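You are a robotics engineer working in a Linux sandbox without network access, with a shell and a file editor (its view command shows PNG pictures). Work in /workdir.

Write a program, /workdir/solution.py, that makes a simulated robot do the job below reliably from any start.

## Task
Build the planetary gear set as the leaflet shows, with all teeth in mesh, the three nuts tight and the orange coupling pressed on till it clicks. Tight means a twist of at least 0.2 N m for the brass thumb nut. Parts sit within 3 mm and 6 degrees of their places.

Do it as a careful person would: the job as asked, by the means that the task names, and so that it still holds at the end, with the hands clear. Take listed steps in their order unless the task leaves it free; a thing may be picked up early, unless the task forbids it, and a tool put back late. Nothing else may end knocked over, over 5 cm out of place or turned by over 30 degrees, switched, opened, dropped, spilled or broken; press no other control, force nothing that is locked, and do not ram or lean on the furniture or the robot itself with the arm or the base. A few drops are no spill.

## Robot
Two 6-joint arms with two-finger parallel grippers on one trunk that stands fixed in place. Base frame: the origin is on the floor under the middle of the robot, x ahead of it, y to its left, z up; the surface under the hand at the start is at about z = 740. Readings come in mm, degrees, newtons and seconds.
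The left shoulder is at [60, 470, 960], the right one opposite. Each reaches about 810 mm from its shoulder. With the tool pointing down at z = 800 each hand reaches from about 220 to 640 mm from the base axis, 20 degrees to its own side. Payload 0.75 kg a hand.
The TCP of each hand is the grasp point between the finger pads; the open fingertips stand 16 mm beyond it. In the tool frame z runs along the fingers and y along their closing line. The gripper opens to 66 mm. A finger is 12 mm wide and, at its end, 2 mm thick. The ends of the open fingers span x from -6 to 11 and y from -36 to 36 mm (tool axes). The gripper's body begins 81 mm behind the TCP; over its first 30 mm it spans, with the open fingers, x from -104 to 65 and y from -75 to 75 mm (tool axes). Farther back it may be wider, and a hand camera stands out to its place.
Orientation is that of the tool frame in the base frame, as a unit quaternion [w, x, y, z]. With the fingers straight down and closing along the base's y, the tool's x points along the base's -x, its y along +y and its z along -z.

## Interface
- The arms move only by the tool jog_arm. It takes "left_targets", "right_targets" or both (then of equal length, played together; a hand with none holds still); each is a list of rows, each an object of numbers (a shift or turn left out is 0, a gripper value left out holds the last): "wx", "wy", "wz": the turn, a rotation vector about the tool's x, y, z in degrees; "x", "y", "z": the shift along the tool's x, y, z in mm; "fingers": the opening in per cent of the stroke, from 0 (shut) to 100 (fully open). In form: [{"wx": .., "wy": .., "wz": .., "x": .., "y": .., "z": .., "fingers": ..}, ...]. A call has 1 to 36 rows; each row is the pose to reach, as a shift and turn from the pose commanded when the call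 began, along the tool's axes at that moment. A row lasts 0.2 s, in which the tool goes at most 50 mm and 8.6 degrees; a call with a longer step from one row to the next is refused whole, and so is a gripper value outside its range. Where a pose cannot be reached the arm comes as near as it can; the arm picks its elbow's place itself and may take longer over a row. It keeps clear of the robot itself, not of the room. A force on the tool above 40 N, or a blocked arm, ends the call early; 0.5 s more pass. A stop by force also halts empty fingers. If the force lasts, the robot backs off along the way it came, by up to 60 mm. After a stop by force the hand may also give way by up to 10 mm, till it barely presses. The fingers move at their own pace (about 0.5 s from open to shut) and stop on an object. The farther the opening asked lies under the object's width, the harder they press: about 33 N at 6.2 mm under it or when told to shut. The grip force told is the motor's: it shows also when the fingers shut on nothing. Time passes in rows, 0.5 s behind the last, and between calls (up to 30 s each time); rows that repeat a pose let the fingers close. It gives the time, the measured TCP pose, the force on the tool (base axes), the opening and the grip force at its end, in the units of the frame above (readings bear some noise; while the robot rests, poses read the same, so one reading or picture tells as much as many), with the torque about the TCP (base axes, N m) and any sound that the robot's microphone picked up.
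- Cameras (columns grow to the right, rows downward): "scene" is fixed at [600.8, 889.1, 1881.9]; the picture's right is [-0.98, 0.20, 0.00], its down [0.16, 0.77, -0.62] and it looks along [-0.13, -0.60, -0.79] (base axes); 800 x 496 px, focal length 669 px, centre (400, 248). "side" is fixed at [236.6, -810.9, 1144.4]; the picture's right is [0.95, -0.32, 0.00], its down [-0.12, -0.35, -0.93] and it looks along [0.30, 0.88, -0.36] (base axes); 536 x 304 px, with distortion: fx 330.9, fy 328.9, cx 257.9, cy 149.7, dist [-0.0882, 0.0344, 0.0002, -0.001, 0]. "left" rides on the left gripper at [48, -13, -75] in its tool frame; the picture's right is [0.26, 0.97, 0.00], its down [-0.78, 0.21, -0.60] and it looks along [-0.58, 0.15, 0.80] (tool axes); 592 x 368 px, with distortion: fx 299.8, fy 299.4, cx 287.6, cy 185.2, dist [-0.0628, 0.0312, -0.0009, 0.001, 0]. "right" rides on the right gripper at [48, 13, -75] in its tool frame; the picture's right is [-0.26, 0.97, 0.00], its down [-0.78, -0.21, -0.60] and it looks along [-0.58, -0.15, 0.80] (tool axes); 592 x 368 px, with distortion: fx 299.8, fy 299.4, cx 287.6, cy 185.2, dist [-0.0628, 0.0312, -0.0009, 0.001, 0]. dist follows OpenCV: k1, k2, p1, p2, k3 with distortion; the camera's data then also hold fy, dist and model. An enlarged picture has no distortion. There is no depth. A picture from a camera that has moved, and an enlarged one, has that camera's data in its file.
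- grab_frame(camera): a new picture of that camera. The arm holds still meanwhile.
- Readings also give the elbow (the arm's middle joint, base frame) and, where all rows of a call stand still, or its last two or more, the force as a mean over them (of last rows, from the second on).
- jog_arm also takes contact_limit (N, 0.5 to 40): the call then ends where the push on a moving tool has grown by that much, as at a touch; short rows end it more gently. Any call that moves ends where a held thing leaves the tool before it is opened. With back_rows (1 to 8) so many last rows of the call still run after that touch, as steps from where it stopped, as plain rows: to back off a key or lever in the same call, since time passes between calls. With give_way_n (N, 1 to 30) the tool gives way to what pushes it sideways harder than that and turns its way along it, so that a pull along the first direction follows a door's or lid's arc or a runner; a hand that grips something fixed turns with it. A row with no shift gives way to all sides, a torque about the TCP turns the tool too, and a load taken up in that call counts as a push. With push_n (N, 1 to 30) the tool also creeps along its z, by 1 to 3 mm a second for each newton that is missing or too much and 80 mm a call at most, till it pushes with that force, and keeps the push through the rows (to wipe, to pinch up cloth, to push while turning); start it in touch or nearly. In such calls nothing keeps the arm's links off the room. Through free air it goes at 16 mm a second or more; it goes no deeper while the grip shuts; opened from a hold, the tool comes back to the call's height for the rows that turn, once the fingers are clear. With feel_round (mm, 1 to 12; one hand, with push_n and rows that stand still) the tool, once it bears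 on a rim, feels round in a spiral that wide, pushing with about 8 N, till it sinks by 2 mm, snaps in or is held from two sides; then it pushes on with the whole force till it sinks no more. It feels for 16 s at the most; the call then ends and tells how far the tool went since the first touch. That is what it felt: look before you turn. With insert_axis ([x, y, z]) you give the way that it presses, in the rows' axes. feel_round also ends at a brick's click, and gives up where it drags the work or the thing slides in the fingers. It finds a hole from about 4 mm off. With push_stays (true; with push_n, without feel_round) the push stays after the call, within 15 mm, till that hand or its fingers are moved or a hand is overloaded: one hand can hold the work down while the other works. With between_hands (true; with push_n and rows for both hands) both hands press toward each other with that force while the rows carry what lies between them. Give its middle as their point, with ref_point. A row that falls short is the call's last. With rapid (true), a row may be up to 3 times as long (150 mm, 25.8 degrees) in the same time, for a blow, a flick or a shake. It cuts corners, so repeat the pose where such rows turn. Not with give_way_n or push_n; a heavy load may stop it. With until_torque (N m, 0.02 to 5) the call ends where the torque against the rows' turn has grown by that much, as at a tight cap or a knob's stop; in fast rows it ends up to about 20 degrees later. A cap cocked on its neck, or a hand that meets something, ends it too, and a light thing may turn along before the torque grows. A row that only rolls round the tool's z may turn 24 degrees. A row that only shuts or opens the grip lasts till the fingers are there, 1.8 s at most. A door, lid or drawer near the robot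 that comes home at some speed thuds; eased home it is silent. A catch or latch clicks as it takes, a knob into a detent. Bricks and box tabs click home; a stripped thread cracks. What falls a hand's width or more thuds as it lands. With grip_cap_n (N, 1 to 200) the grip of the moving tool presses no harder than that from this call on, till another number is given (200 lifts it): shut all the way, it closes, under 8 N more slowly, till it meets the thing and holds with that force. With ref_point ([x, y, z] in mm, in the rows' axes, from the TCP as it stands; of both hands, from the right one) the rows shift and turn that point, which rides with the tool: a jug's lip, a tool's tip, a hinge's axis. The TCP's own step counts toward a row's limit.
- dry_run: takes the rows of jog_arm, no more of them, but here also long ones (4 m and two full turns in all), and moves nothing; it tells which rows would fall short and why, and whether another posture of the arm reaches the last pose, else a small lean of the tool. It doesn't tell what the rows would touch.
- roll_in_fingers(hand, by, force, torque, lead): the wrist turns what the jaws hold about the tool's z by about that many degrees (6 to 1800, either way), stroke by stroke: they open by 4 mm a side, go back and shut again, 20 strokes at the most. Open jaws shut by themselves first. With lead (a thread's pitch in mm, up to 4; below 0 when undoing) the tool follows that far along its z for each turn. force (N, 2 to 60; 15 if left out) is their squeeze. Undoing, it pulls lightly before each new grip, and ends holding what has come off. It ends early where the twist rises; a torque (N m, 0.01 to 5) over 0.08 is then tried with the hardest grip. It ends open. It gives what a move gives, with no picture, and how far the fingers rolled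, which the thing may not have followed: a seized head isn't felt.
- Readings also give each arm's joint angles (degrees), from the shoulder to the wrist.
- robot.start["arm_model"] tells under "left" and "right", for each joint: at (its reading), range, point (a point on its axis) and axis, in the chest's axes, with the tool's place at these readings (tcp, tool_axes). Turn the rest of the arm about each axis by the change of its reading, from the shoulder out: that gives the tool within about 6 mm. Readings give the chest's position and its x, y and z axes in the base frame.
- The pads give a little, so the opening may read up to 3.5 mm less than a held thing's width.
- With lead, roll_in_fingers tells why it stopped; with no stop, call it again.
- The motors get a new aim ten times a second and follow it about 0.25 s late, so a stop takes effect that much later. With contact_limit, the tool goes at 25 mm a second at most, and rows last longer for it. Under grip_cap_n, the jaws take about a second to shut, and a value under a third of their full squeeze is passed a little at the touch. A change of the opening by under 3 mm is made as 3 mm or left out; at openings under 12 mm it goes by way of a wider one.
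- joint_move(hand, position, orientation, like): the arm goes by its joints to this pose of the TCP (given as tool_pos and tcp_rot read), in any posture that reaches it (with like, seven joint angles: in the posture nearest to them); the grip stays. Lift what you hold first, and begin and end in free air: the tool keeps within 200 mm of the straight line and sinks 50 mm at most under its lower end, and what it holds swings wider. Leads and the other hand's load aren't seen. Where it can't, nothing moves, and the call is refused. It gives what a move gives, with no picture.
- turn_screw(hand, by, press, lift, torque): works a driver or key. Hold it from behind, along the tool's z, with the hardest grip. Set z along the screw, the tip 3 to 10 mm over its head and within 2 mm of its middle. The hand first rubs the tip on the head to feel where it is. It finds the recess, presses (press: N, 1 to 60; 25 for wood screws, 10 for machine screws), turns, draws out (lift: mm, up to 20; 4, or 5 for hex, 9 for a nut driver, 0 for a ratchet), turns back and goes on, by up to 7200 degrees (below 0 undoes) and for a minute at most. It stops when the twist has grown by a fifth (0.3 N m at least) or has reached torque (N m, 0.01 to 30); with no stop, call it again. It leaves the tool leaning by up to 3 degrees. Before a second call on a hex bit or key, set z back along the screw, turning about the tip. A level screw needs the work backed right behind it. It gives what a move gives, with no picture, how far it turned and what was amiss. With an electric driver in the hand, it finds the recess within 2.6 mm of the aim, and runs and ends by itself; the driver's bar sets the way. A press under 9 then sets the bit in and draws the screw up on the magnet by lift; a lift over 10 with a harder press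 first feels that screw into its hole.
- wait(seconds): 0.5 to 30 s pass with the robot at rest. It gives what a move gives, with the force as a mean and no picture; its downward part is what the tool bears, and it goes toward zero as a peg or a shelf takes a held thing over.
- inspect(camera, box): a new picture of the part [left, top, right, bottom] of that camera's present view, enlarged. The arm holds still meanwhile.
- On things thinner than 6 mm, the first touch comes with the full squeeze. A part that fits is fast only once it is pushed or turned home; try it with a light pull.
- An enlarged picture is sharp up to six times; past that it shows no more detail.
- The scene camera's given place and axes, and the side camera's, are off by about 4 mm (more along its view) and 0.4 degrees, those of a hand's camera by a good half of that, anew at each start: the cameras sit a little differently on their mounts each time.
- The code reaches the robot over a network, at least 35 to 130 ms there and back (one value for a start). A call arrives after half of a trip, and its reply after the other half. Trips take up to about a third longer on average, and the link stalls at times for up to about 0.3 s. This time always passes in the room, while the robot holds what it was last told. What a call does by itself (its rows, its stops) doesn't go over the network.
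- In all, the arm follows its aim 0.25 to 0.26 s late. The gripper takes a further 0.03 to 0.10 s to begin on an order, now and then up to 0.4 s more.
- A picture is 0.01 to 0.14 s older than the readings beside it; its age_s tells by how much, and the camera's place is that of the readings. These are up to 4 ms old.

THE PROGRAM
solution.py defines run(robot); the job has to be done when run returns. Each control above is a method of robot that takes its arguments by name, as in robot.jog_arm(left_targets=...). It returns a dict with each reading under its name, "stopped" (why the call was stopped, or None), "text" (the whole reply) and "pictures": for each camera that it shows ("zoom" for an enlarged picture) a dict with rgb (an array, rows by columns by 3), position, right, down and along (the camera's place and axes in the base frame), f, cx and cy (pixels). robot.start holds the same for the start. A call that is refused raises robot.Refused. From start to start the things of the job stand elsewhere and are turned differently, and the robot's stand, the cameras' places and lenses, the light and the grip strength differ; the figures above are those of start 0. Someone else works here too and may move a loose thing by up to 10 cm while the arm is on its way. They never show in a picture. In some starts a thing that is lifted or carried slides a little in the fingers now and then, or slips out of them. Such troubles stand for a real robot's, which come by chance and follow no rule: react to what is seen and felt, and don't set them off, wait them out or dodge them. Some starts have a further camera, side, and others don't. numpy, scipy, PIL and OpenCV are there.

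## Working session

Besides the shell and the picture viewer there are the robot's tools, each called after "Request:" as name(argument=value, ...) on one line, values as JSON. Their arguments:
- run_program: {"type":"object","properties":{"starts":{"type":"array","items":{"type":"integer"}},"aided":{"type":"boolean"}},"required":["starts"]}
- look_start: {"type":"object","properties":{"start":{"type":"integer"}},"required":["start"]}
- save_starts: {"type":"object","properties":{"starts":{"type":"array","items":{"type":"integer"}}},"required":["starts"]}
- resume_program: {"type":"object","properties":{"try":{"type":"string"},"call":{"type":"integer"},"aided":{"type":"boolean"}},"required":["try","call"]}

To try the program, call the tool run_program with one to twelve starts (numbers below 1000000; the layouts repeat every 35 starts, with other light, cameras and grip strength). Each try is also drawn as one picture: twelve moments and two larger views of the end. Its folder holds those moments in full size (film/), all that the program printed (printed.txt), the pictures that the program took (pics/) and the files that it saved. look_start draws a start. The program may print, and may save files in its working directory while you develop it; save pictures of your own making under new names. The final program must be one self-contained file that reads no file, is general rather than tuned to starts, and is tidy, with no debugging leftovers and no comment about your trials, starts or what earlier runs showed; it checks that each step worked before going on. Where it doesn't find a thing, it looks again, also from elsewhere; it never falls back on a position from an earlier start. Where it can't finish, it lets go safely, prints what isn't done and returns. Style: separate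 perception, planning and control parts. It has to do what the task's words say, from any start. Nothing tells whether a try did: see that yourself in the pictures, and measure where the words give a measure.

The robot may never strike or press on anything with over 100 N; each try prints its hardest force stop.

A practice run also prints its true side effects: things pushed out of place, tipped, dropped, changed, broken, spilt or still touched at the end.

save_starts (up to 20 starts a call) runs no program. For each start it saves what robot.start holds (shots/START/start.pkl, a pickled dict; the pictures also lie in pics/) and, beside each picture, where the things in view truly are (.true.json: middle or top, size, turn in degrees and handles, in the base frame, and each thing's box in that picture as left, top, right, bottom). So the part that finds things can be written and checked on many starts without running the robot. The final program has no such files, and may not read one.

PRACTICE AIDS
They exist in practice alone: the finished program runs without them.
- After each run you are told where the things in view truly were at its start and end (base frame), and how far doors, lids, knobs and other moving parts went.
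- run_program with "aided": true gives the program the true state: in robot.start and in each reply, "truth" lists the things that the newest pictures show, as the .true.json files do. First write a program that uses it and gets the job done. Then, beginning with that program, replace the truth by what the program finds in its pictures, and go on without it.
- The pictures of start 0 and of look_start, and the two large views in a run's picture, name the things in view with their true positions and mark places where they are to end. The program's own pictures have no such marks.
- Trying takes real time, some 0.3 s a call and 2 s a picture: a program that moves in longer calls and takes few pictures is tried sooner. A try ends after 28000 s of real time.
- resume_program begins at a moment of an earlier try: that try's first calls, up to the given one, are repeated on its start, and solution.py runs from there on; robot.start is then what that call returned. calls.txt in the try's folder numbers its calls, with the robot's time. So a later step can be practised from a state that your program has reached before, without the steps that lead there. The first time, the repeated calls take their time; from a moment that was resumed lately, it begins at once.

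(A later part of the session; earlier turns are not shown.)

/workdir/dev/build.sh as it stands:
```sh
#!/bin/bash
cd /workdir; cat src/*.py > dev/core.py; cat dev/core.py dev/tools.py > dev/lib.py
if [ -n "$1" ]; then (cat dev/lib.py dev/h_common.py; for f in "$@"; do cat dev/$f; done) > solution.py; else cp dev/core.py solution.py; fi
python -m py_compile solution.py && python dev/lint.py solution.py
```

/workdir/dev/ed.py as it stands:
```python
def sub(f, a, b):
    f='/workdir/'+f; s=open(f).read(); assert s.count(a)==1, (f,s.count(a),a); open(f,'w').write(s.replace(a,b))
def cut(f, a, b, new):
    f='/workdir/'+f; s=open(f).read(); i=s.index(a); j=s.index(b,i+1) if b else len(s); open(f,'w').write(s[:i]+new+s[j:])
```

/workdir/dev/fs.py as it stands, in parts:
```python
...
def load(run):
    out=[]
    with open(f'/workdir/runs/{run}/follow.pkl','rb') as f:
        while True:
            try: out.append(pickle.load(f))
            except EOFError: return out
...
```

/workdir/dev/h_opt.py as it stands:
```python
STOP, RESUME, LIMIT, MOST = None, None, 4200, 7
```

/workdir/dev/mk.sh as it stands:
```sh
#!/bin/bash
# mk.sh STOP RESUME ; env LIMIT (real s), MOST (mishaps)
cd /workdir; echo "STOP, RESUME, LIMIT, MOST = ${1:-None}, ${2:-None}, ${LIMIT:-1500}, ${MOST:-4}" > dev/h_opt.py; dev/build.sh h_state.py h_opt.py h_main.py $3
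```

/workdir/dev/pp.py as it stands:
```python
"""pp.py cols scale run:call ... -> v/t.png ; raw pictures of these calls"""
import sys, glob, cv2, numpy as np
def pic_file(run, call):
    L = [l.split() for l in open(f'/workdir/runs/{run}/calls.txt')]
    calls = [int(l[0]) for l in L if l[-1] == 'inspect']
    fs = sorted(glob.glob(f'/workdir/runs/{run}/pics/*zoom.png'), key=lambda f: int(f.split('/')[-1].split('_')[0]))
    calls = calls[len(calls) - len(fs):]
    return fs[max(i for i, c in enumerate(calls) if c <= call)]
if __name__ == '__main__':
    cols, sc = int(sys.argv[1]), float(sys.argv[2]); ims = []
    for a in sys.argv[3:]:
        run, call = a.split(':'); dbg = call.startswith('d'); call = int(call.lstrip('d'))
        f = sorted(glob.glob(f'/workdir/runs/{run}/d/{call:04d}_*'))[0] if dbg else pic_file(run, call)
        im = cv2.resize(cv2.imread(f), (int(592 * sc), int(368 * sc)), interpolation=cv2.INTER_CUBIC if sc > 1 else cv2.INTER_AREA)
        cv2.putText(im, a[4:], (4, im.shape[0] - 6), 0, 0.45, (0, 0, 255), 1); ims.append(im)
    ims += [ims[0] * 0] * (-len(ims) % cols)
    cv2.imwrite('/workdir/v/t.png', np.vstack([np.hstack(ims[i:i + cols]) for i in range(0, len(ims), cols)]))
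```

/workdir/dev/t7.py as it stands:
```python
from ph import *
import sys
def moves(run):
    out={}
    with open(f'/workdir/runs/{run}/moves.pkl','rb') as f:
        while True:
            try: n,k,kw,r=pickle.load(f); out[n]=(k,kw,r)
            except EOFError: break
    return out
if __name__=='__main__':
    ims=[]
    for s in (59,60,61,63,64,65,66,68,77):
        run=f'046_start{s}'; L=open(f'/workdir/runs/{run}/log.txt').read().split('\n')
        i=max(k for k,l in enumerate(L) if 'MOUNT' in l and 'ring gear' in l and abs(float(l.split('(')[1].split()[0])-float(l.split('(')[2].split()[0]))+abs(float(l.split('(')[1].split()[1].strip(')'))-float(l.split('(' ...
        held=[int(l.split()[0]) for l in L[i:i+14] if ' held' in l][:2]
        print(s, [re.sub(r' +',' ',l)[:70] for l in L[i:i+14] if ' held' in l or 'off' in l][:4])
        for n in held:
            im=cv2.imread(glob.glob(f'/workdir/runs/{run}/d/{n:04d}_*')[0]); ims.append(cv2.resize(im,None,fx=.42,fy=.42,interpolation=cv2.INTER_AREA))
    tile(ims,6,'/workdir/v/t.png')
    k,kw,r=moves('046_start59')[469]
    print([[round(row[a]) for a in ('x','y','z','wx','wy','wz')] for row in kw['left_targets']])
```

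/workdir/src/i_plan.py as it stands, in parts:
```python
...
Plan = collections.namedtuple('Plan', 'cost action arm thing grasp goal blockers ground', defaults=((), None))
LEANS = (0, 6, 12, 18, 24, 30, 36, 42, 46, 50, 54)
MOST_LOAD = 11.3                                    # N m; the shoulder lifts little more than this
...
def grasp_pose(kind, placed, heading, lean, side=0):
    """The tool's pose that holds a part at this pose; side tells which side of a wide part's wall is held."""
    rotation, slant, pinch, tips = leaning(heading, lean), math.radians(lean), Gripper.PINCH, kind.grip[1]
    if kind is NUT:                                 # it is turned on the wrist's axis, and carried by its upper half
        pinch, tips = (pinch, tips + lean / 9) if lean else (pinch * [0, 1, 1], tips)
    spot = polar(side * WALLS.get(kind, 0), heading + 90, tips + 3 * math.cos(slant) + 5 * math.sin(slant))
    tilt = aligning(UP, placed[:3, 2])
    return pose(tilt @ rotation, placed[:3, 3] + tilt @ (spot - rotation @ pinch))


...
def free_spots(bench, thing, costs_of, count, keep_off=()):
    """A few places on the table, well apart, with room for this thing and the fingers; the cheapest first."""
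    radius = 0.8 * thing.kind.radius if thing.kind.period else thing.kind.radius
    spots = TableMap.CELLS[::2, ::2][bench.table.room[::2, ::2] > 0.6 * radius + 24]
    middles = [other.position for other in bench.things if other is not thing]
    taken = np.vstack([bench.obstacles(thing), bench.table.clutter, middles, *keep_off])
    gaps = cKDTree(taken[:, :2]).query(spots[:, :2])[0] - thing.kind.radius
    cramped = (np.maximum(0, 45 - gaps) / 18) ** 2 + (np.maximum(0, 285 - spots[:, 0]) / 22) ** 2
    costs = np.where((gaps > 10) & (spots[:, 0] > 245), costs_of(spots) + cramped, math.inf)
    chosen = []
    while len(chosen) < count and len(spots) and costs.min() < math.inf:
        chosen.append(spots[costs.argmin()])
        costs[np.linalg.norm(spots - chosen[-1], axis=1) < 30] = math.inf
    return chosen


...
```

```bash
cd /workdir/dev; python - <<'EOF'
from ed import *
sub('src/i_plan.py', "LEANS = (0, 6, 12, 18, 24, 30, 36, 42, 46, 50, 54)", "LEANS = (0, 6, 12, 18, 24, 30, 36, 41, 44, 47, 50, 53)")
sub('src/i_plan.py', "tips + lean / 9", "tips + lean / 8.5")
sub('src/i_plan.py', "bench.table.room[::2, ::2] > 0.6 * radius + 24]", "bench.table.room[::2, ::2] > min(0.6 * radius + 24, 47)]")
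EOF
./build.sh; export OMP_NUM_THREADS=1; (python plansim.py 27 9 34 > /tmp/ps1.txt 2>&1 &) ; python plansim.py 32 26 29 > /tmp/ps2.txt 2>&1; sleep 20; cat /tmp/ps1.txt /tmp/ps2.txt | sed -E 's/[lr]:carry-(pin|bush|gear|smal|coup|larg|sun)\([^)]*\) ?//g' | cut -c1-450
```

```text
27 left OK 92s 1748 l:carry-nut(527>371 c1.2 l0) l:carry-nut(617>470 c2.8 l12) l:DRAG-hous(671>487 c10.5 l18) l:larg(454 c4.0 l0) l:carr(723 c13.3 l47) !jump2 l:pin(723 c7.9 l41) r:carry-cove(462>420 c3.7 l0) r:DRAG-ring(591>471 c17.8 l0) r:carry-ring(471>516 c16.9 l0) l:ring(568 c12.3 l30) r:top(711 c7.6 l41) !jump2 r:carry-cove(420>516 c6.1 l0) l:cove(568 c3.0 l18) l:smal(578 c4.0 l0) 
9 left OK 32s 1344 l:larg(331 c4.0 l0) !jump2 l:carry-cove(543>338 c3.1 l6) l:DRAG-ring(653>525 c10.5 l12) l:ring(525 c4.3 l6) r:RAKE(c7.7 l44) r:carry-top(689>569 c10.2 l36) l:smal(496 c4.0 l0) r:carry-nut(491>550 c3.3 l0)
32 right OK 45s 1961 r:carry-cove(463>433 c0.6 l0) r:DRAG-ring(610>481 c3.3 l0) r:carry-ring(481>361 c1.4 l0) r:DRAG-hous(691>512 c12.3 l30) r:larg(508 c4.0 l0) l:carry-carr(653>644 c7.1 l30) r:bush(687 c5.0 l30) r:top(712 c8.1 l41) !jump2 r:smal(361 c4.0 l0) l:carry-nut(541>555 c3.3 l0) l:carry-nut(726>590 c12.7 l44)
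26 right OK 50s 1787 r:carry-cove(360>304 c0.8 l0) r:carry-ring(509>467 c1.6 l0) r:DRAG-hous(619>492 c7.3 l0) r:larg(587 c4.3 l0) l:carry-carr(713>636 c13.9 l41) !jump2 !jump2 r:bush(666 c3.5 l24) r:top(636 c2.7 l12) r:smal(482 c4.0 l0)
29 left OK 62s 1528 l:carry-nut(390>386 c0.3 l0) l:DRAG-hous(559>500 c5.7 l0) l:larg(371 c4.0 l0) r:DRAG-ring(600>474 c18.1 l0) r:carry-cove(499>454 c3.9 l0) r:carry-ring(474>510 c8.6 l0) l:ring(528 c3.9 l0) r:carry-top(263>520 c4.0 l0) r:carry-cove(454>510 c3.9 l0) l:smal(548 c5.2 l0) l:carry-nut(342>550 c6.7 l6) 
```

```bash
cd /workdir; LIMIT=5400 MOST=9 dev/mk.sh None
```

```text
(no output)
```

Request:
run_program(starts=[97,102,104,79,94,96,70,71,72,73,74,75])

```text
start 97: the program ran to its end; ended at 1588 s after 999 calls; force stops 8, the hardest at 40 N; side effects: none; picture: runs/047_start97/film.png
truly, at the start (base frame, mm): gear housing middle [531.0, -8.0, 790.0], turned -95.0 degrees; large bearing middle [446.0, 161.0, 746.0], turned 1.0 degrees; planet carrier middle [766.0, 325.0, 762.0], turned 114.0 degrees; planet pin middle [561.0, 112.0, 756.0], turned -26.0 degrees; bronze bush middle [521.0, 183.0, 749.0], turned 116.0 degrees; planet gear middle [364.0, 169.0, 748.0], turned 72.0 degrees; planet pin middle [674.0, 87.0, 756.0], turned 110.0 degrees; bronze bush middle [301.0, 110.0, 749.0], turned -114.0 degrees; planet gear middle [638.0, 454.0, 748.0], turned 49.0 degrees; planet pin middle [355.0, 367.0, 756.0], turned -119.0 degrees; bronze bush middle [535.0, 291.0, 749.0], turned 161.0 degrees; planet gear middle [404.0, 295.0, 748.0], turned -166.0 degrees; ring gear middle [570.0, -195.0, 749.0], turned -90.0 degrees; sun gear shaft middle [368.0, 104.0, 775.0], turned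 -171.0 degrees; carrier top middle [729.0, -251.0, 745.0], turned -106.0 degrees; housing cover middle [419.0, -193.0, 756.0], turned -91.0 degrees
truly, at the end (base frame, mm): gear housing middle [426.0, 156.0, 790.0], turned -92.0 degrees; large bearing middle [426.0, 152.0, 776.0], turned 0.0 degrees; planet carrier middle [432.0, 148.0, 793.0], turned -31.0 degrees; planet pin middle [451.0, 136.0, 802.0], turned -22.0 degrees; bronze bush middle [427.0, 182.0, 803.0], turned 96.0 degrees; planet gear middle [400.0, 138.0, 804.0], turned 99.0 degrees; planet pin middle [427.0, 182.0, 802.0], turned 152.0 degrees; bronze bush middle [400.0, 138.0, 803.0], turned -95.0 degrees; planet gear middle [452.0, 136.0, 804.0], turned 3.0 degrees; planet pin middle [399.0, 138.0, 802.0], turned -165.0 degrees; bronze bush middle [451.0, 136.0, 803.0], turned 141.0 degrees; planet gear middle [427.0, 182.0, 804.0], turned 172.0 degrees; ring gear middle [417.0, 147.0, 803.0], turned 28.0 degrees; sun gear shaft middle [426.0, 152.0, 831.0], turned -163.0 degrees; carrier top middle [432.0, 148.0, 816.0], turned -33.0 degrees; housing cover middle [426.0, 162.0, 828.0], turned -92.0 degrees
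The gear set is built.

start 102: the program ran to its end; ended at 974 s after 662 calls; force stops 35, the hardest at 40 N; side effects: none; picture: runs/047_start102/film.png
truly, at the start (base frame, mm): gear housing middle [555.0, 8.0, 790.0], turned -90.0 degrees; large bearing middle [355.0, 365.0, 746.0], turned -65.0 degrees; planet carrier middle [705.0, 341.0, 762.0], turned 30.0 degrees; planet pin middle [528.0, 207.0, 756.0], turned -85.0 degrees; bronze bush middle [317.0, 104.0, 749.0], turned -151.0 degrees; planet gear middle [370.0, 16.0, 748.0], turned -36.0 degrees; planet pin middle [546.0, 389.0, 756.0], turned 90.0 degrees; bronze bush middle [344.0, 152.0, 749.0], turned -45.0 degrees; planet gear middle [514.0, 309.0, 748.0], turned 62.0 degrees; planet pin middle [393.0, 68.0, 756.0], turned -145.0 degrees; bronze bush middle [606.0, 440.0, 749.0], turned 113.0 degrees; planet gear middle [408.0, 113.0, 748.0], turned -26.0 degrees; ring gear middle [601.0, -210.0, 749.0], turned 87.0 degrees; sun gear shaft middle [441.0, 256.0, 775.0], turned 39.0 degrees; carrier top middle [745.0, -317.0, 745.0], turned -92.0 degrees; housing cover middle [426.0, -189.0, 756.0], turned -73.0 degrees
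truly, at the end (base frame, mm): gear housing middle [439.0, -146.0, 790.0], turned -86.0 degrees; large bearing middle [439.0, -150.0, 776.0], turned -127.0 degrees; planet carrier middle [696.0, 379.0, 767.0], turned -23.0 degrees; planet pin middle [528.0, 207.0, 756.0], turned -85.0 degrees; bronze bush middle [317.0, 104.0, 749.0], turned -151.0 degrees; planet gear middle [370.0, 16.0, 748.0], turned -36.0 degrees; planet pin middle [546.0, 389.0, 756.0], turned 90.0 degrees; bronze bush middle [344.0, 152.0, 749.0], turned -45.0 degrees; planet gear middle [514.0, 309.0, 748.0], turned 62.0 degrees; planet pin middle [393.0, 68.0, 756.0], turned -145.0 degrees; bronze bush middle [606.0, 440.0, 749.0], turned 113.0 degrees; planet gear middle [408.0, 113.0, 748.0], turned -26.0 degrees; ring gear middle [382.0, -583.0, 749.0], turned 87.0 degrees; sun gear shaft middle [441.0, 256.0, 775.0], turned 39.0 degrees; carrier top middle [745.0, -317.0, 745.0], turned -92.0 degrees; housing cover middle [485.0, -414.0, 756.0], turned -103.0 degrees
Trying again: the planet carrier is not where it was.
Trying again: the planet carrier is not where it was.
Stopping: no planet carrier was found.
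Not mounted: planet carrier, planet pin, bronze bush, planet gear, ring gear, sun gear shaft, carrier top, housing cover, small bearing, thumb nut, orange coupling.

start 104: the program ran to its end; ended at 1457 s after 925 calls; force stops 0; side effects: none; picture: runs/047_start104/film.png
truly, at the start (base frame, mm): gear housing middle [497.0, 108.0, 790.0], turned -87.0 degrees; large bearing middle [326.0, 202.0, 746.0], turned -127.0 degrees; planet carrier middle [561.0, 523.0, 762.0], turned 93.0 degrees; planet pin middle [465.0, 241.0, 756.0], turned -150.0 degrees; bronze bush middle [390.0, 368.0, 749.0], turned -120.0 degrees; planet gear middle [420.0, 302.0, 748.0], turned 83.0 degrees; planet pin middle [548.0, 384.0, 760.0], turned -54.0 degrees; bronze bush middle [326.0, 527.0, 749.0], turned 47.0 degrees; planet gear middle [335.0, 86.0, 748.0], turned -164.0 degrees; planet pin middle [607.0, 144.0, 756.0], turned 70.0 degrees; bronze bush middle [294.0, 365.0, 749.0], turned -152.0 degrees; planet gear middle [323.0, 437.0, 748.0], turned -90.0 degrees; ring gear middle [503.0, -191.0, 749.0], turned -168.0 degrees; sun gear shaft middle [367.0, 7.0, 775.0], turned -174.0 degrees; carrier top middle [394.0, -370.0, 745.0], turned -162.0 degrees; housing cover middle [320.0, -114.0, 756.0], turned -162.0 degrees
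truly, at the end (base frame, mm): gear housing middle [401.0, 128.0, 790.0], turned -93.0 degrees; large bearing middle [401.0, 123.0, 776.0], turned -142.0 degrees; planet carrier middle [402.0, 131.0, 793.0], turned 87.0 degrees; planet pin middle [375.0, 109.0, 802.0], turned -179.0 degrees; bronze bush middle [427.0, 107.0, 803.0], turned -147.0 degrees; planet gear middle [402.0, 153.0, 804.0], turned 47.0 degrees; planet pin middle [427.0, 107.0, 802.0], turned -89.0 degrees; bronze bush middle [402.0, 153.0, 803.0], turned -23.0 degrees; planet gear middle [427.0, 108.0, 804.0], turned -168.0 degrees; planet pin middle [402.0, 153.0, 802.0], turned 77.0 degrees; bronze bush middle [375.0, 109.0, 803.0], turned -147.0 degrees; planet gear middle [375.0, 109.0, 804.0], turned -96.0 degrees; ring gear middle [410.0, 118.0, 803.0], turned 147.0 degrees; sun gear shaft middle [401.0, 123.0, 831.0], turned -158.0 degrees; carrier top middle [395.0, 120.0, 816.0], turned -152.0 degrees; housing cover middle [401.0, 133.0, 828.0], turned -93.0 degrees
The gear set is built.

start 79: the program ran to its end; ended at 1634 s after 981 calls; force stops 1, the hardest at 49 N; side effects: none; picture: runs/047_start79/film.png
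truly, at the start (base frame, mm): gear housing middle [505.0, 217.0, 790.0], turned 93.0 degrees; large bearing middle [287.0, 228.0, 746.0], turned 103.0 degrees; planet carrier middle [653.0, 601.0, 762.0], turned -29.0 degrees; planet pin middle [402.0, 633.0, 756.0], turned 156.0 degrees; bronze bush middle [371.0, 292.0, 749.0], turned 52.0 degrees; planet gear middle [288.0, 440.0, 748.0], turned 147.0 degrees; planet pin middle [323.0, 642.0, 756.0], turned -147.0 degrees; bronze bush middle [321.0, 520.0, 749.0], turned -85.0 degrees; planet gear middle [508.0, 362.0, 748.0], turned 103.0 degrees; planet pin middle [412.0, 543.0, 756.0], turned -3.0 degrees; bronze bush middle [372.0, 486.0, 749.0], turned -36.0 degrees; planet gear middle [641.0, 503.0, 748.0], turned -27.0 degrees; ring gear middle [529.0, 24.0, 749.0], turned 3.0 degrees; sun gear shaft middle [425.0, 450.0, 775.0], turned 169.0 degrees; carrier top middle [677.0, -109.0, 745.0], turned 144.0 degrees; housing cover middle [346.0, 15.0, 756.0], turned -103.0 degrees
truly, at the end (base frame, mm): gear housing middle [505.0, 217.0, 790.0], turned 93.0 degrees; large bearing middle [505.0, 221.0, 776.0], turned 125.0 degrees; planet carrier middle [507.0, 214.0, 793.0], turned -75.0 degrees; planet pin middle [513.0, 192.0, 802.0], turned 93.0 degrees; bronze bush middle [513.0, 192.0, 803.0], turned 72.0 degrees; planet gear middle [527.0, 242.0, 804.0], turned 142.0 degrees; planet pin middle [476.0, 229.0, 802.0], turned 160.0 degrees; bronze bush middle [526.0, 242.0, 803.0], turned -77.0 degrees; planet gear middle [477.0, 229.0, 804.0], turned 95.0 degrees; planet pin middle [526.0, 242.0, 802.0], turned -66.0 degrees; bronze bush middle [477.0, 229.0, 803.0], turned -54.0 degrees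; planet gear middle [513.0, 192.0, 804.0], turned -100.0 degrees; ring gear middle [506.0, 211.0, 803.0], turned 93.0 degrees; sun gear shaft middle [505.0, 221.0, 831.0], turned 163.0 degrees; carrier top middle [507.0, 214.0, 816.0], turned -75.0 degrees; housing cover middle [496.0, 226.0, 828.0], turned -27.0 degrees
Trying again: the housing cover is not where it was.
Trying again: the ring gear is not where it was.
Trying again: the ring gear does not sit in its place.
Trying again: the ring gear does not sit in its place.
Trying again: the housing cover caught on its way in.
The gear set is built.

start 94: the program ran to its end; ended at 1256 s after 827 calls; force stops 3, the hardest at 40 N; side effects: none; picture: runs/047_start94/film.png
truly, at the start (base frame, mm): gear housing middle [508.0, 100.0, 790.0], turned -18.0 degrees; large bearing middle [439.0, 250.0, 746.0], turned -74.0 degrees; planet carrier middle [659.0, 401.0, 762.0], turned 80.0 degrees; planet pin middle [483.0, 342.0, 756.0], turned -7.0 degrees; bronze bush middle [694.0, 479.0, 749.0], turned 41.0 degrees; planet gear middle [275.0, 210.0, 748.0], turned 42.0 degrees; planet pin middle [369.0, 131.0, 756.0], turned 6.0 degrees; bronze bush middle [416.0, 317.0, 749.0], turned 119.0 degrees; planet gear middle [451.0, 400.0, 748.0], turned -26.0 degrees; planet pin middle [641.0, 248.0, 756.0], turned -106.0 degrees; bronze bush middle [404.0, 508.0, 749.0], turned 108.0 degrees; planet gear middle [485.0, 487.0, 748.0], turned -97.0 degrees; ring gear middle [504.0, -105.0, 749.0], turned -92.0 degrees; sun gear shaft middle [336.0, 230.0, 775.0], turned -105.0 degrees; carrier top middle [569.0, -284.0, 745.0], turned 168.0 degrees; housing cover middle [330.0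, -137.0, 756.0], turned 82.0 degrees
truly, at the end (base frame, mm): gear housing middle [443.0, 175.0, 790.0], turned -18.0 degrees; large bearing middle [447.0, 173.0, 776.0], turned -81.0 degrees; planet carrier middle [452.0, 178.0, 793.0], turned 42.0 degrees; planet pin middle [469.0, 193.0, 802.0], turned -29.0 degrees; planet gear middle [468.0, 193.0, 804.0], turned 125.0 degrees; planet pin middle [418.0, 182.0, 802.0], turned 11.0 degrees; bronze bush middle [418.0, 182.0, 803.0], turned 103.0 degrees; planet gear middle [418.0, 182.0, 804.0], turned -68.0 degrees; planet pin middle [452.0, 143.0, 802.0], turned -109.0 degrees; bronze bush middle [453.0, 144.0, 803.0], turned 63.0 degrees; planet gear middle [452.0, 144.0, 804.0], turned -138.0 degrees; ring gear middle [437.0, 176.0, 803.0], turned -18.0 degrees; sun gear shaft middle [446.0, 173.0, 831.0], turned -89.0 degrees; carrier top middle [439.0, 175.0, 816.0], turned 162.0 degrees; housing cover middle [449.0, 163.0, 828.0], turned 101.0 degrees; small bearing middle [446.0, 173.0, 844.0], turned 30.0 degrees
Trying again: the thumb nut is not where it was.
Trying again: the thumb nut slipped out of the fingers.
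Trying again: the thumb nut is not where it was.
Trying again: the thumb nut is not where it was.
Trying again: the thumb nut is not where it was.
Trying again: the thumb nut is not where it was.
Trying again: the thumb nut is not where it was.
Trying again: the thumb nut is not where it was.
Trying again: the thumb nut is not where it was.
Trying again: the thumb nut is not where it was.
Stopping: too many mishaps.
Not mounted: thumb nut, orange coupling.

start 96: the program ran to its end; ended at 1575 s after 964 calls; force stops 17, the hardest at 40 N; side effects: none; picture: runs/047_start96/film.png
truly, at the start (base frame, mm): gear housing middle [505.0, -49.0, 790.0], turned -91.0 degrees; large bearing middle [427.0, 128.0, 746.0], turned 83.0 degrees; planet carrier middle [732.0, 251.0, 762.0], turned -97.0 degrees; planet pin middle [669.0, 244.0, 756.0], turned 93.0 degrees; bronze bush middle [635.0, -161.0, 749.0], turned -175.0 degrees; planet gear middle [312.0, 217.0, 748.0], turned -145.0 degrees; planet pin middle [415.0, 328.0, 756.0], turned -12.0 degrees; bronze bush middle [401.0, 202.0, 749.0], turned -96.0 degrees; planet gear middle [389.0, 269.0, 748.0], turned 86.0 degrees; planet pin middle [364.0, -28.0, 756.0], turned -48.0 degrees; bronze bush middle [449.0, 199.0, 749.0], turned 147.0 degrees; planet gear middle [628.0, 200.0, 748.0], turned -110.0 degrees; ring gear middle [516.0, -265.0, 749.0], turned -88.0 degrees; sun gear shaft middle [382.0, 19.0, 775.0], turned 179.0 degrees; carrier top middle [674.0, -339.0, 745.0], turned -21.0 degrees; housing cover middle [330.0, -265.0, 756.0], turned 39.0 degrees
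truly, at the end (base frame, mm): gear housing middle [439.0, -151.0, 790.0], turned -92.0 degrees; large bearing middle [438.0, -156.0, 776.0], turned 20.0 degrees; planet carrier middle [431.0, -159.0, 793.0], turned -153.0 degrees; planet pin middle [463.0, -172.0, 803.0], turned 51.0 degrees; bronze bush middle [439.0, -126.0, 803.0], turned -151.0 degrees; planet gear middle [439.0, -126.0, 804.0], turned 173.0 degrees; planet pin middle [440.0, -126.0, 802.0], turned -72.0 degrees; bronze bush middle [463.0, -172.0, 803.0], turned 175.0 degrees; planet gear middle [463.0, -171.0, 804.0], turned 5.0 degrees; planet pin middle [411.0, -169.0, 802.0], turned -61.0 degrees; bronze bush middle [411.0, -170.0, 803.0], turned 91.0 degrees; planet gear middle [411.0, -170.0, 804.0], turned 148.0 degrees; ring gear middle [439.0, -145.0, 803.0], turned -92.0 degrees; sun gear shaft middle [438.0, -156.0, 831.0], turned 171.0 degrees; carrier top middle [445.0, -159.0, 816.0], turned -32.0 degrees; housing cover middle [430.0, -160.0, 828.0], turned 28.0 degrees
Trying again: the ring gear is not where it was.
The gear set is built.

start 70: the program ran to its end; ended at 1417 s after 914 calls; force stops 4, the hardest at 40 N; side effects: none; picture: runs/047_start70/film.png
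truly, at the start (base frame, mm): gear housing middle [489.0, 44.0, 790.0], turned -92.0 degrees; large bearing middle [431.0, 230.0, 746.0], turned -111.0 degrees; planet carrier middle [472.0, 442.0, 762.0], turned 176.0 degrees; planet pin middle [543.0, 169.0, 756.0], turned -72.0 degrees; bronze bush middle [491.0, 276.0, 749.0], turned 170.0 degrees; planet gear middle [297.0, 392.0, 748.0], turned -13.0 degrees; planet pin middle [671.0, 353.0, 756.0], turned -100.0 degrees; bronze bush middle [373.0, 359.0, 749.0], turned -44.0 degrees; planet gear middle [324.0, -14.0, 748.0], turned -109.0 degrees; planet pin middle [438.0, 351.0, 756.0], turned 20.0 degrees; bronze bush middle [477.0, 369.0, 749.0], turned 54.0 degrees; planet gear middle [404.0, 308.0, 748.0], turned 176.0 degrees; ring gear middle [522.0, -142.0, 749.0], turned 6.0 degrees; sun gear shaft middle [278.0, 331.0, 775.0], turned 134.0 degrees; carrier top middle [599.0, -301.0, 745.0], turned 168.0 degrees; housing cover middle [318.0, -160.0, 756.0], turned -86.0 degrees
truly, at the end (base frame, mm): gear housing middle [409.0, 128.0, 790.0], turned -89.0 degrees; large bearing middle [409.0, 124.0, 776.0], turned -123.0 degrees; planet carrier middle [408.0, 131.0, 793.0], turned 89.0 degrees; planet pin middle [434.0, 109.0, 802.0], turned -85.0 degrees; bronze bush middle [409.0, 154.0, 803.0], turned 150.0 degrees; planet gear middle [383.0, 109.0, 804.0], turned -11.0 degrees; planet pin middle [382.0, 109.0, 802.0], turned -140.0 degrees; bronze bush middle [382.0, 110.0, 803.0], turned -28.0 degrees; planet gear middle [434.0, 108.0, 804.0], turned -84.0 degrees; planet pin middle [409.0, 154.0, 802.0], turned -8.0 degrees; bronze bush middle [434.0, 109.0, 803.0], turned 22.0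 degrees; planet gear middle [410.0, 154.0, 804.0], turned 177.0 degrees; ring gear middle [401.0, 119.0, 803.0], turned 31.0 degrees; sun gear shaft middle [408.0, 124.0, 831.0], turned 117.0 degrees; carrier top middle [402.0, 121.0, 816.0], turned -151.0 degrees; housing cover middle [408.0, 134.0, 828.0], turned -89.0 degrees
Trying again: the planet gear is not where it was.
Trying again: the ring gear is not where it was.
The gear set is built.

start 71: the program ran to its end; ended at 1471 s after 889 calls; force stops 0; side effects: none; picture: runs/047_start71/film.png
truly, at the start (base frame, mm): gear housing middle [481.0, 157.0, 790.0], turned -93.0 degrees; large bearing middle [362.0, 578.0, 746.0], turned -2.0 degrees; planet carrier middle [451.0, 392.0, 762.0], turned 17.0 degrees; planet pin middle [664.0, 554.0, 756.0], turned 63.0 degrees; bronze bush middle [634.0, 187.0, 749.0], turned 168.0 degrees; planet gear middle [376.0, 503.0, 748.0], turned 103.0 degrees; planet pin middle [592.0, 315.0, 756.0], turned -123.0 degrees; bronze bush middle [368.0, 384.0, 749.0], turned -138.0 degrees; planet gear middle [284.0, 470.0, 748.0], turned -98.0 degrees; planet pin middle [590.0, 162.0, 756.0], turned -52.0 degrees; bronze bush middle [363.0, 181.0, 749.0], turned 62.0 degrees; planet gear middle [353.0, 254.0, 748.0], turned 53.0 degrees; ring gear middle [546.0, -64.0, 749.0], turned 13.0 degrees; sun gear shaft middle [279.0, 390.0, 775.0], turned -138.0 degrees; carrier top middle [427.0, -276.0, 745.0], turned 95.0 degrees; housing cover middle [347.0, -86.0, 756.0], turned 148.0 degrees
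truly, at the end (base frame, mm): gear housing middle [451.0, 188.0, 790.0], turned -89.0 degrees; large bearing middle [451.0, 184.0, 776.0], turned -57.0 degrees; planet carrier middle [458.0, 180.0, 793.0], turned -31.0 degrees; planet pin middle [425.0, 170.0, 802.0], turned 2.0 degrees; bronze bush middle [425.0, 169.0, 803.0], turned 124.0 degrees; planet gear middle [452.0, 214.0, 804.0], turned 37.0 degrees; planet pin middle [477.0, 169.0, 802.0], turned -146.0 degrees; bronze bush middle [452.0, 214.0, 803.0], turned -174.0 degrees; planet gear middle [425.0, 169.0, 804.0], turned -105.0 degrees; planet pin middle [452.0, 214.0, 802.0], turned -27.0 degrees; bronze bush middle [477.0, 168.0, 803.0], turned 113.0 degrees; planet gear middle [477.0, 169.0, 804.0], turned 38.0 degrees; ring gear middle [443.0, 179.0, 803.0], turned 31.0 degrees; sun gear shaft middle [451.0, 184.0, 831.0], turned -149.0 degrees; carrier top middle [445.0, 181.0, 816.0], turned -151.0 degrees; housing cover middle [460.0, 179.0, 828.0], turned 151.0 degrees
The gear set is built.

start 72: the program ran to its end; ended at 1441 s after 890 calls; force stops 1, the hardest at 40 N; side effects: none; picture: runs/047_start72/film.png
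truly, at the start (base frame, mm): gear housing middle [502.0, 111.0, 790.0], turned -89.0 degrees; large bearing middle [347.0, 76.0, 746.0], turned -113.0 degrees; planet carrier middle [593.0, 296.0, 764.0], turned 176.0 degrees; planet pin middle [340.0, 510.0, 756.0], turned -127.0 degrees; bronze bush middle [418.0, 362.0, 749.0], turned -2.0 degrees; planet gear middle [285.0, 447.0, 748.0], turned -24.0 degrees; planet pin middle [731.0, 399.0, 756.0], turned -83.0 degrees; bronze bush middle [622.0, 211.0, 749.0], turned 23.0 degrees; planet gear middle [316.0, 234.0, 748.0], turned 75.0 degrees; planet pin middle [484.0, 235.0, 756.0], turned 84.0 degrees; bronze bush middle [421.0, 430.0, 749.0], turned -80.0 degrees; planet gear middle [679.0, 420.0, 748.0], turned -153.0 degrees; ring gear middle [541.0, -71.0, 749.0], turned 6.0 degrees; sun gear shaft middle [343.0, 303.0, 775.0], turned 169.0 degrees; carrier top middle [608.0, -201.0, 745.0], turned 78.0 degrees; housing cover middle [355.0, -117.0, 756.0], turned -86.0 degrees
truly, at the end (base frame, mm): gear housing middle [464.0, 153.0, 790.0], turned -86.0 degrees; large bearing middle [465.0, 149.0, 776.0], turned -144.0 degrees; planet carrier middle [464.0, 157.0, 793.0], turned 95.0 degrees; planet pin middle [440.0, 133.0, 802.0], turned -178.0 degrees; bronze bush middle [462.0, 180.0, 803.0], turned -38.0 degrees; planet gear middle [462.0, 180.0, 804.0], turned -63.0 degrees; planet pin middle [462.0, 180.0, 802.0], turned -96.0 degrees; bronze bush middle [440.0, 133.0, 803.0], turned 6.0 degrees; planet gear middle [492.0, 137.0, 804.0], turned 79.0 degrees; planet pin middle [492.0, 137.0, 802.0], turned 88.0 degrees; bronze bush middle [492.0, 137.0, 803.0], turned -114.0 degrees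; planet gear middle [440.0, 133.0, 804.0], turned -136.0 degrees; ring gear middle [474.0, 145.0, 803.0], turned 154.0 degrees; sun gear shaft middle [464.0, 150.0, 831.0], turned 157.0 degrees; carrier top middle [458.0, 146.0, 816.0], turned -146.0 degrees; housing cover middle [464.0, 159.0, 828.0], turned -86.0 degrees
Trying again: the fingers missed the planet pin.
Trying again: the planet gear slipped out of the fingers.
The gear set is built.

start 73: the program ran to its end; ended at 1733 s after 1011 calls; force stops 26, the hardest at 40 N; side effects: none; picture: runs/047_start73/film.png
truly, at the start (base frame, mm): gear housing middle [573.0, 16.0, 790.0], turned 94.0 degrees; large bearing middle [345.0, 217.0, 746.0], turned 165.0 degrees; planet carrier middle [713.0, 355.0, 762.0], turned -19.0 degrees; planet pin middle [397.0, 156.0, 756.0], turned 144.0 degrees; bronze bush middle [346.0, -6.0, 749.0], turned -172.0 degrees; planet gear middle [376.0, 49.0, 748.0], turned -63.0 degrees; planet pin middle [688.0, 95.0, 756.0], turned 115.0 degrees; bronze bush middle [470.0, 315.0, 749.0], turned -25.0 degrees; planet gear middle [480.0, 265.0, 748.0], turned -82.0 degrees; planet pin middle [520.0, 129.0, 756.0], turned 79.0 degrees; bronze bush middle [465.0, 384.0, 749.0], turned 22.0 degrees; planet gear middle [521.0, 411.0, 748.0], turned 25.0 degrees; ring gear middle [585.0, -199.0, 749.0], turned -109.0 degrees; sun gear shaft middle [486.0, 204.0, 775.0], turned 114.0 degrees; carrier top middle [753.0, -325.0, 745.0], turned 154.0 degrees; housing cover middle [386.0, -244.0, 756.0], turned -80.0 degrees
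truly, at the end (base frame, mm): gear housing middle [431.0, -161.0, 790.0], turned 80.0 degrees; large bearing middle [432.0, -157.0, 776.0], turned 154.0 degrees; planet carrier middle [431.0, -164.0, 793.0], turned -101.0 degrees; planet pin middle [427.0, -186.0, 802.0], turned 103.0 degrees; bronze bush middle [461.0, -147.0, 803.0], turned 171.0 degrees; planet gear middle [461.0, -147.0, 804.0], turned -86.0 degrees; planet pin middle [410.0, -137.0, 802.0], turned 111.0 degrees; bronze bush middle [426.0, -186.0, 803.0], turned -79.0 degrees; planet gear middle [426.0, -186.0, 804.0], turned -110.0 degrees; planet pin middle [461.0, -147.0, 802.0], turned 24.0 degrees; bronze bush middle [410.0, -137.0, 803.0], turned -79.0 degrees; planet gear middle [410.0, -137.0, 804.0], turned -87.0 degrees; ring gear middle [424.0, -151.0, 803.0], turned -41.0 degrees; sun gear shaft middle [433.0, -157.0, 831.0], turned 75.0 degrees; carrier top middle [387.0, -520.0, 752.0], turned 163.0 degrees; housing cover middle [382.0, -436.0, 756.0], turned -109.0 degrees
Trying again: the fingers missed the gear housing.
Trying again: the carrier top does not come down on the table.
Trying again: the carrier top does not come down on the table.
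Trying again: the carrier top does not come down on the table.
Trying again: the carrier top does not come down on the table.
Trying again: the carrier top does not come down on the table.
Trying again: the carrier top does not come down on the table.
Trying again: the carrier top slipped out of the fingers.
Stopping: no carrier top was found.
Not mounted: carrier top, housing cover, small bearing, thumb nut, orange coupling.

start 74: the program ran to its end; ended at 1576 s after 974 calls; force stops 5, the hardest at 40 N; side effects: none; picture: runs/047_start74/film.png
truly, at the start (base frame, mm): gear housing middle [538.0, 54.0, 790.0], turned -179.0 degrees; large bearing middle [415.0, 259.0, 746.0], turned 153.0 degrees; planet carrier middle [386.0, 391.0, 762.0], turned -112.0 degrees; planet pin middle [591.0, 163.0, 756.0], turned 113.0 degrees; bronze bush middle [629.0, 288.0, 749.0], turned -55.0 degrees; planet gear middle [394.0, 187.0, 748.0], turned -153.0 degrees; planet pin middle [722.0, 371.0, 756.0], turned 117.0 degrees; bronze bush middle [679.0, 316.0, 749.0], turned 114.0 degrees; planet gear middle [437.0, 483.0, 748.0], turned -11.0 degrees; planet pin middle [484.0, 297.0, 756.0], turned 44.0 degrees; bronze bush middle [331.0, 86.0, 749.0], turned -60.0 degrees; planet gear middle [342.0, 259.0, 748.0], turned -93.0 degrees; ring gear middle [528.0, -143.0, 749.0], turned -72.0 degrees; sun gear shaft middle [276.0, 196.0, 775.0], turned -153.0 degrees; carrier top middle [732.0, -265.0, 745.0], turned 50.0 degrees; housing cover middle [357.0, -205.0, 756.0], turned -91.0 degrees
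truly, at the end (base frame, mm): gear housing middle [427.0, 134.0, 790.0], turned -177.0 degrees; large bearing middle [423.0, 134.0, 776.0], turned 170.0 degrees; planet carrier middle [420.0, 128.0, 793.0], turned -120.0 degrees; planet pin middle [453.0, 135.0, 803.0], turned 92.0 degrees; bronze bush middle [453.0, 135.0, 803.0], turned -80.0 degrees; planet gear middle [409.0, 108.0, 804.0], turned -179.0 degrees; planet pin middle [409.0, 108.0, 802.0], turned 60.0 degrees; bronze bush middle [409.0, 108.0, 803.0], turned 71.0 degrees; planet gear middle [409.0, 160.0, 804.0], turned -44.0 degrees; planet pin middle [408.0, 160.0, 802.0], turned 33.0 degrees; bronze bush middle [409.0, 160.0, 803.0], turned -46.0 degrees; planet gear middle [453.0, 135.0, 804.0], turned -129.0 degrees; ring gear middle [417.0, 143.0, 803.0], turned -57.0 degrees; sun gear shaft middle [423.0, 134.0, 831.0], turned -128.0 degrees; carrier top middle [420.0, 141.0, 816.0], turned 121.0 degrees; housing cover middle [418.0, 142.0, 828.0], turned -57.0 degrees
Trying again: the planet gear slipped out of the fingers.
Trying again: the ring gear does not sit in its place.
Trying again: the ring gear does not sit in its place.
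The gear set is built.

start 75: the program ran to its end; ended at 1390 s after 926 calls; force stops 26, the hardest at 40 N; side effects: none; picture: runs/047_start75/film.png
truly, at the start (base frame, mm): gear housing middle [516.0, -10.0, 790.0], turned -83.0 degrees; large bearing middle [455.0, 314.0, 746.0], turned -2.0 degrees; planet carrier middle [672.0, 276.0, 762.0], turned 14.0 degrees; planet pin middle [480.0, 255.0, 756.0], turned -140.0 degrees; bronze bush middle [367.0, 88.0, 749.0], turned 97.0 degrees; planet gear middle [397.0, 391.0, 748.0], turned 33.0 degrees; planet pin middle [373.0, 127.0, 756.0], turned 163.0 degrees; bronze bush middle [271.0, 133.0, 749.0], turned -154.0 degrees; planet gear middle [668.0, 378.0, 748.0], turned -21.0 degrees; planet pin middle [418.0, 230.0, 756.0], turned 178.0 degrees; bronze bush middle [614.0, 114.0, 749.0], turned 148.0 degrees; planet gear middle [350.0, 32.0, 748.0], turned -69.0 degrees; ring gear middle [555.0, -187.0, 749.0], turned -89.0 degrees; sun gear shaft middle [426.0, 177.0, 775.0], turned -133.0 degrees; carrier top middle [617.0, -370.0, 745.0], turned -102.0 degrees; housing cover middle [360.0, -264.0, 756.0], turned 79.0 degrees
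truly, at the end (base frame, mm): gear housing middle [388.0, -81.0, 790.0], turned -80.0 degrees; large bearing middle [388.0, -85.0, 776.0], turned -75.0 degrees; planet carrier middle [396.0, -87.0, 793.0], turned -11.0 degrees; planet pin middle [369.0, -108.0, 802.0], turned 180.0 degrees; bronze bush middle [379.0, -57.0, 803.0], turned 83.0 degrees; planet gear middle [417.0, -91.0, 804.0], turned -97.0 degrees; planet pin middle [417.0, -91.0, 802.0], turned 172.0 degrees; bronze bush middle [369.0, -107.0, 803.0], turned 179.0 degrees; planet gear middle [379.0, -57.0, 804.0], turned -73.0 degrees; planet pin middle [379.0, -57.0, 802.0], turned 150.0 degrees; bronze bush middle [417.0, -91.0, 803.0], turned 138.0 degrees; planet gear middle [369.0, -107.0, 804.0], turned -97.0 degrees; ring gear middle [387.0, -75.0, 803.0], turned -80.0 degrees; sun gear shaft middle [388.0, -85.0, 831.0], turned 169.0 degrees; carrier top middle [396.0, -87.0, 816.0], turned -11.0 degrees; housing cover middle [381.0, -92.0, 828.0], turned 40.0 degrees
Trying again: the fingers missed the bronze bush.
The gear set is built.
```

```bash
cd /workdir; W=125 dev/lg 047_start102 0 2000 'STOP|~off|housing fit|scanned|identify .* None' | awk '/MOUNT.*large/{on=1} on' | tail -n +12 | head -24; dev/lg 047_start102 0 2000 | grep -c identify; dev/lg 047_start102 0 2000 | grep 'identify (\(6[6-9]\|7[0-4]\)[0-9] \(3[2-9]\|4[0-2]\)' | cut -c1-140| head -12
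```

```text
 318 494.7 held 0.87 n174 [-0.2 1. 0.4 8.1 1.6 -0.]
 319 499.1 ! work 1.5 4 [0.5 -0.6 0.6 -0.4 -0.1 -0.8] F [9.4 8.1 5.4]
 320 499.9 sink -1.2 [0.4 -0. 0.4 -0.3 -0.1 -0.3] F [1.9 1.6 4.7]
 325 505.3 asm 0.75 n179 [-0.3 -0.4 0.1] 
 326 505.3 seated 0.88 n181 [-0.1 0.2 0.6 0. -0.2 -0.]
 326 505.3 CARRY left planet carrier (701 341) cost 9.4 head -11 lean 30 -> (440 0)
 329 517.2 loose 0.09 [8.3 -20.4 0.1 0. -0. 2.5]
 329 517.2 !! MISHAP the planet carrier is not where it was
 329 517.2 SEARCH planet carrier
 333 520.4 identify (796 323) a3191 r52 planet carrier [-0.22, 0.42] | planet carrier 0.69 n223 thumb nut 0.36 n80 bronze bus
 333 520.4 DRAG left planet carrier (792 330) cost 30.0 head -11 lean 53 -> (661 402) side 0
 335 526.9 loose 0.70 [-0.4 0.7 -0.1 0. -0. -0.4]
 338 530.9 gripped w 10.8 F 33.0 err [0.2 -0.1 -0.2]
 353 549.0 pulled [-131.4 72.4 0.] (660 391)
 353 549.0 CARRY left planet carrier (660 391) cost 7.3 head -7 lean 18 -> (440 0)
 356 559.4 loose 0.21 [1.8 7.3 -0. -0. 0. 0.6]
 356 559.4 !! MISHAP the planet carrier is not where it was
 356 559.4 SEARCH planet carrier
 518 774.3 SEARCH planet carrier
 662 973.6 END real 1319 cpu 115
166
 23 40.6 identify (706 338) a3512 r53 planet carrier [-0.19, 0.36] | planet carrier 0.67 n206 bronze bush 0.38 n99 thumb nut 0.36 n80 3
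 45 66.8 identify (700 369) a126 r13 None | thumb nut 0.31 n60 planet pin 0.28 n74 planet gear 0.28 n40 2.8s
 53 73.9 identify (679 321) a116 r12 None | planet gear 0.35 n51 thumb nut 0.32 n44 orange coupling 0.27 n79 1.6s
 362 563.3 identify (700 392) a3023 r54 None | planet gear 0.44 n86 bronze bush 0.37 n99 thumb nut 0.34 n80 1.6s
 369 569.7 identify (691 382) a2719 r53 None | planet gear 0.45 n84 thumb nut 0.40 n80 bronze bush 0.33 n99 1.4s
 384 589.3 identify (709 399) a3636 r58 None | thumb nut 0.37 n80 planet gear 0.33 n80 bronze bush 0.33 n99 1.5s
 392 595.0 identify (701 397) a3318 r56 None | bronze bush 0.43 n98 thumb nut 0.36 n80 planet gear 0.36 n84 1.4s
 482 720.9 identify (694 392) a2756 r86 None | planet carrier 0.30 n136 0.3s
 487 725.2 identify (706 381) a3188 r96 None | planet carrier 0.31 n219 0.3s
 517 774.3 identify (707 402) a1267 r83 None | planet carrier 0.27 n145 0.2s
 525 781.6 identify (708 373) a1962 r87 None | planet carrier 0.32 n131 0.2s
 531 786.5 identify (704 397) a3510 r57 None | planet gear 0.37 n80 thumb nut 0.36 n80 bronze bush 0.33 n99 1.4s
```

```bash
cd /workdir; python dev/pp.py 3 0.7 047_start102:d329 047_start102:d333 047_start102:d335 047_start102:d356 047_start102:362 047_start102:384; python dev/t7.py >/dev/null 2>&1; cd dev; python - <<'EOF'
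from t7 import moves
import numpy as np
for n, k, kw, r in moves('047_start102'):
    if 335 < n < 357: print(n, np.round(r['left_tool_pos']), r['left_gripper_width'], np.round(r['left_wrist_force']), r.get('heard', ''))
EOF
```

```text
Traceback (most recent call last):
  File "<stdin>", line 3, in <module>
TypeError: cannot unpack non-iterable int object
```

View /workdir/v/t.png

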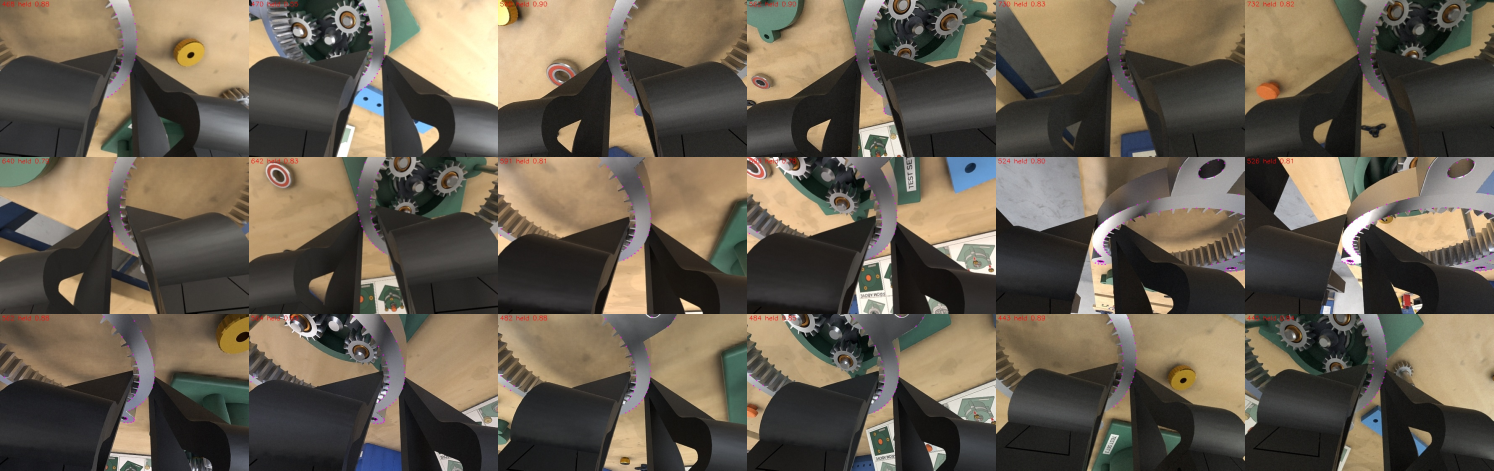

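```bash
cd /workdir; python dev/pp.py 3 0.7 047_start102:d329 047_start102:d333 047_start102:d335 047_start102:d356 047_start102:362 047_start102:384; cat > dev/mv.py <<'EOF'
import pickle, sys, numpy as np
def moves(run):
    out = []
    with open(f'/workdir/runs/{run}/moves.pkl', 'rb') as f:
        while True:
            try: out.append(pickle.load(f))
            except EOFError: return out
if __name__ == '__main__':
    run, side, a, b = sys.argv[1], sys.argv[2], int(sys.argv[3]), int(sys.argv[4]); np.set_printoptions(suppress=True, precision=1)
    for n, k, kw, r in moves(run):
        if a <= n <= b: print(n, k[:3], np.round(r[side + '_tool_pos']).astype(int), 'w', r[side + '_gripper_width'], 'F', np.round(r[side + '_wrist_force']).astype(int), r.get('heard') or '', (r['stopped'] or '')[:60])
EOF
python dev/mv.py 047_start102 left 336 356
```

```text
336 jog [783 327 814] w 23.5 F [-9  2  3]  
337 jog [783 328 783] w 23.5 F [-16   3   4]  
338 jog [783 327 784] w 10.8 F [-18   3   3]  
339 jog [772 331 784] w 10.8 F [20 -4 -4]  
340 jog [762 336 784] w 10.8 F [17 -3 -3]  
341 jog [750 345 784] w 10.8 F [16 -1 -4]  
342 jog [740 353 784] w 10.8 F [12  2 -6]  
343 jog [729 359 785] w 10.8 F [10  3 -7]  
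344 jog [727 360 784] w 10.8 F [ 9  2 -8]  
345 jog [714 381 785] w 11.1 F [ 3 -1  1]  
346 jog [694 387 785] w 11.1 F [10 -2  8]  
347 jog [682 384 784] w 11.1 F [6 0 2]  
348 jog [673 383 784] w 11.1 F [10 -1  1]  
349 jog [663 386 784] w 11.1 F [11 -2  0]  
350 jog [652 391 784] w 11.1 F [10 -2  0]  
351 jog [671 390 803] w 11.1 F [-8  2  4]  
352 jog [672 392 804] w 24.3 F [-6  2  4]  
353 jog [678 391 810] w 24.3 F [-6  2  2]  
354 jog [667 378 792] w 65.9 F [ 3  0 -5]  
355 jog [667 379 795] w 65.9 F [ 3  0 -4]  
```

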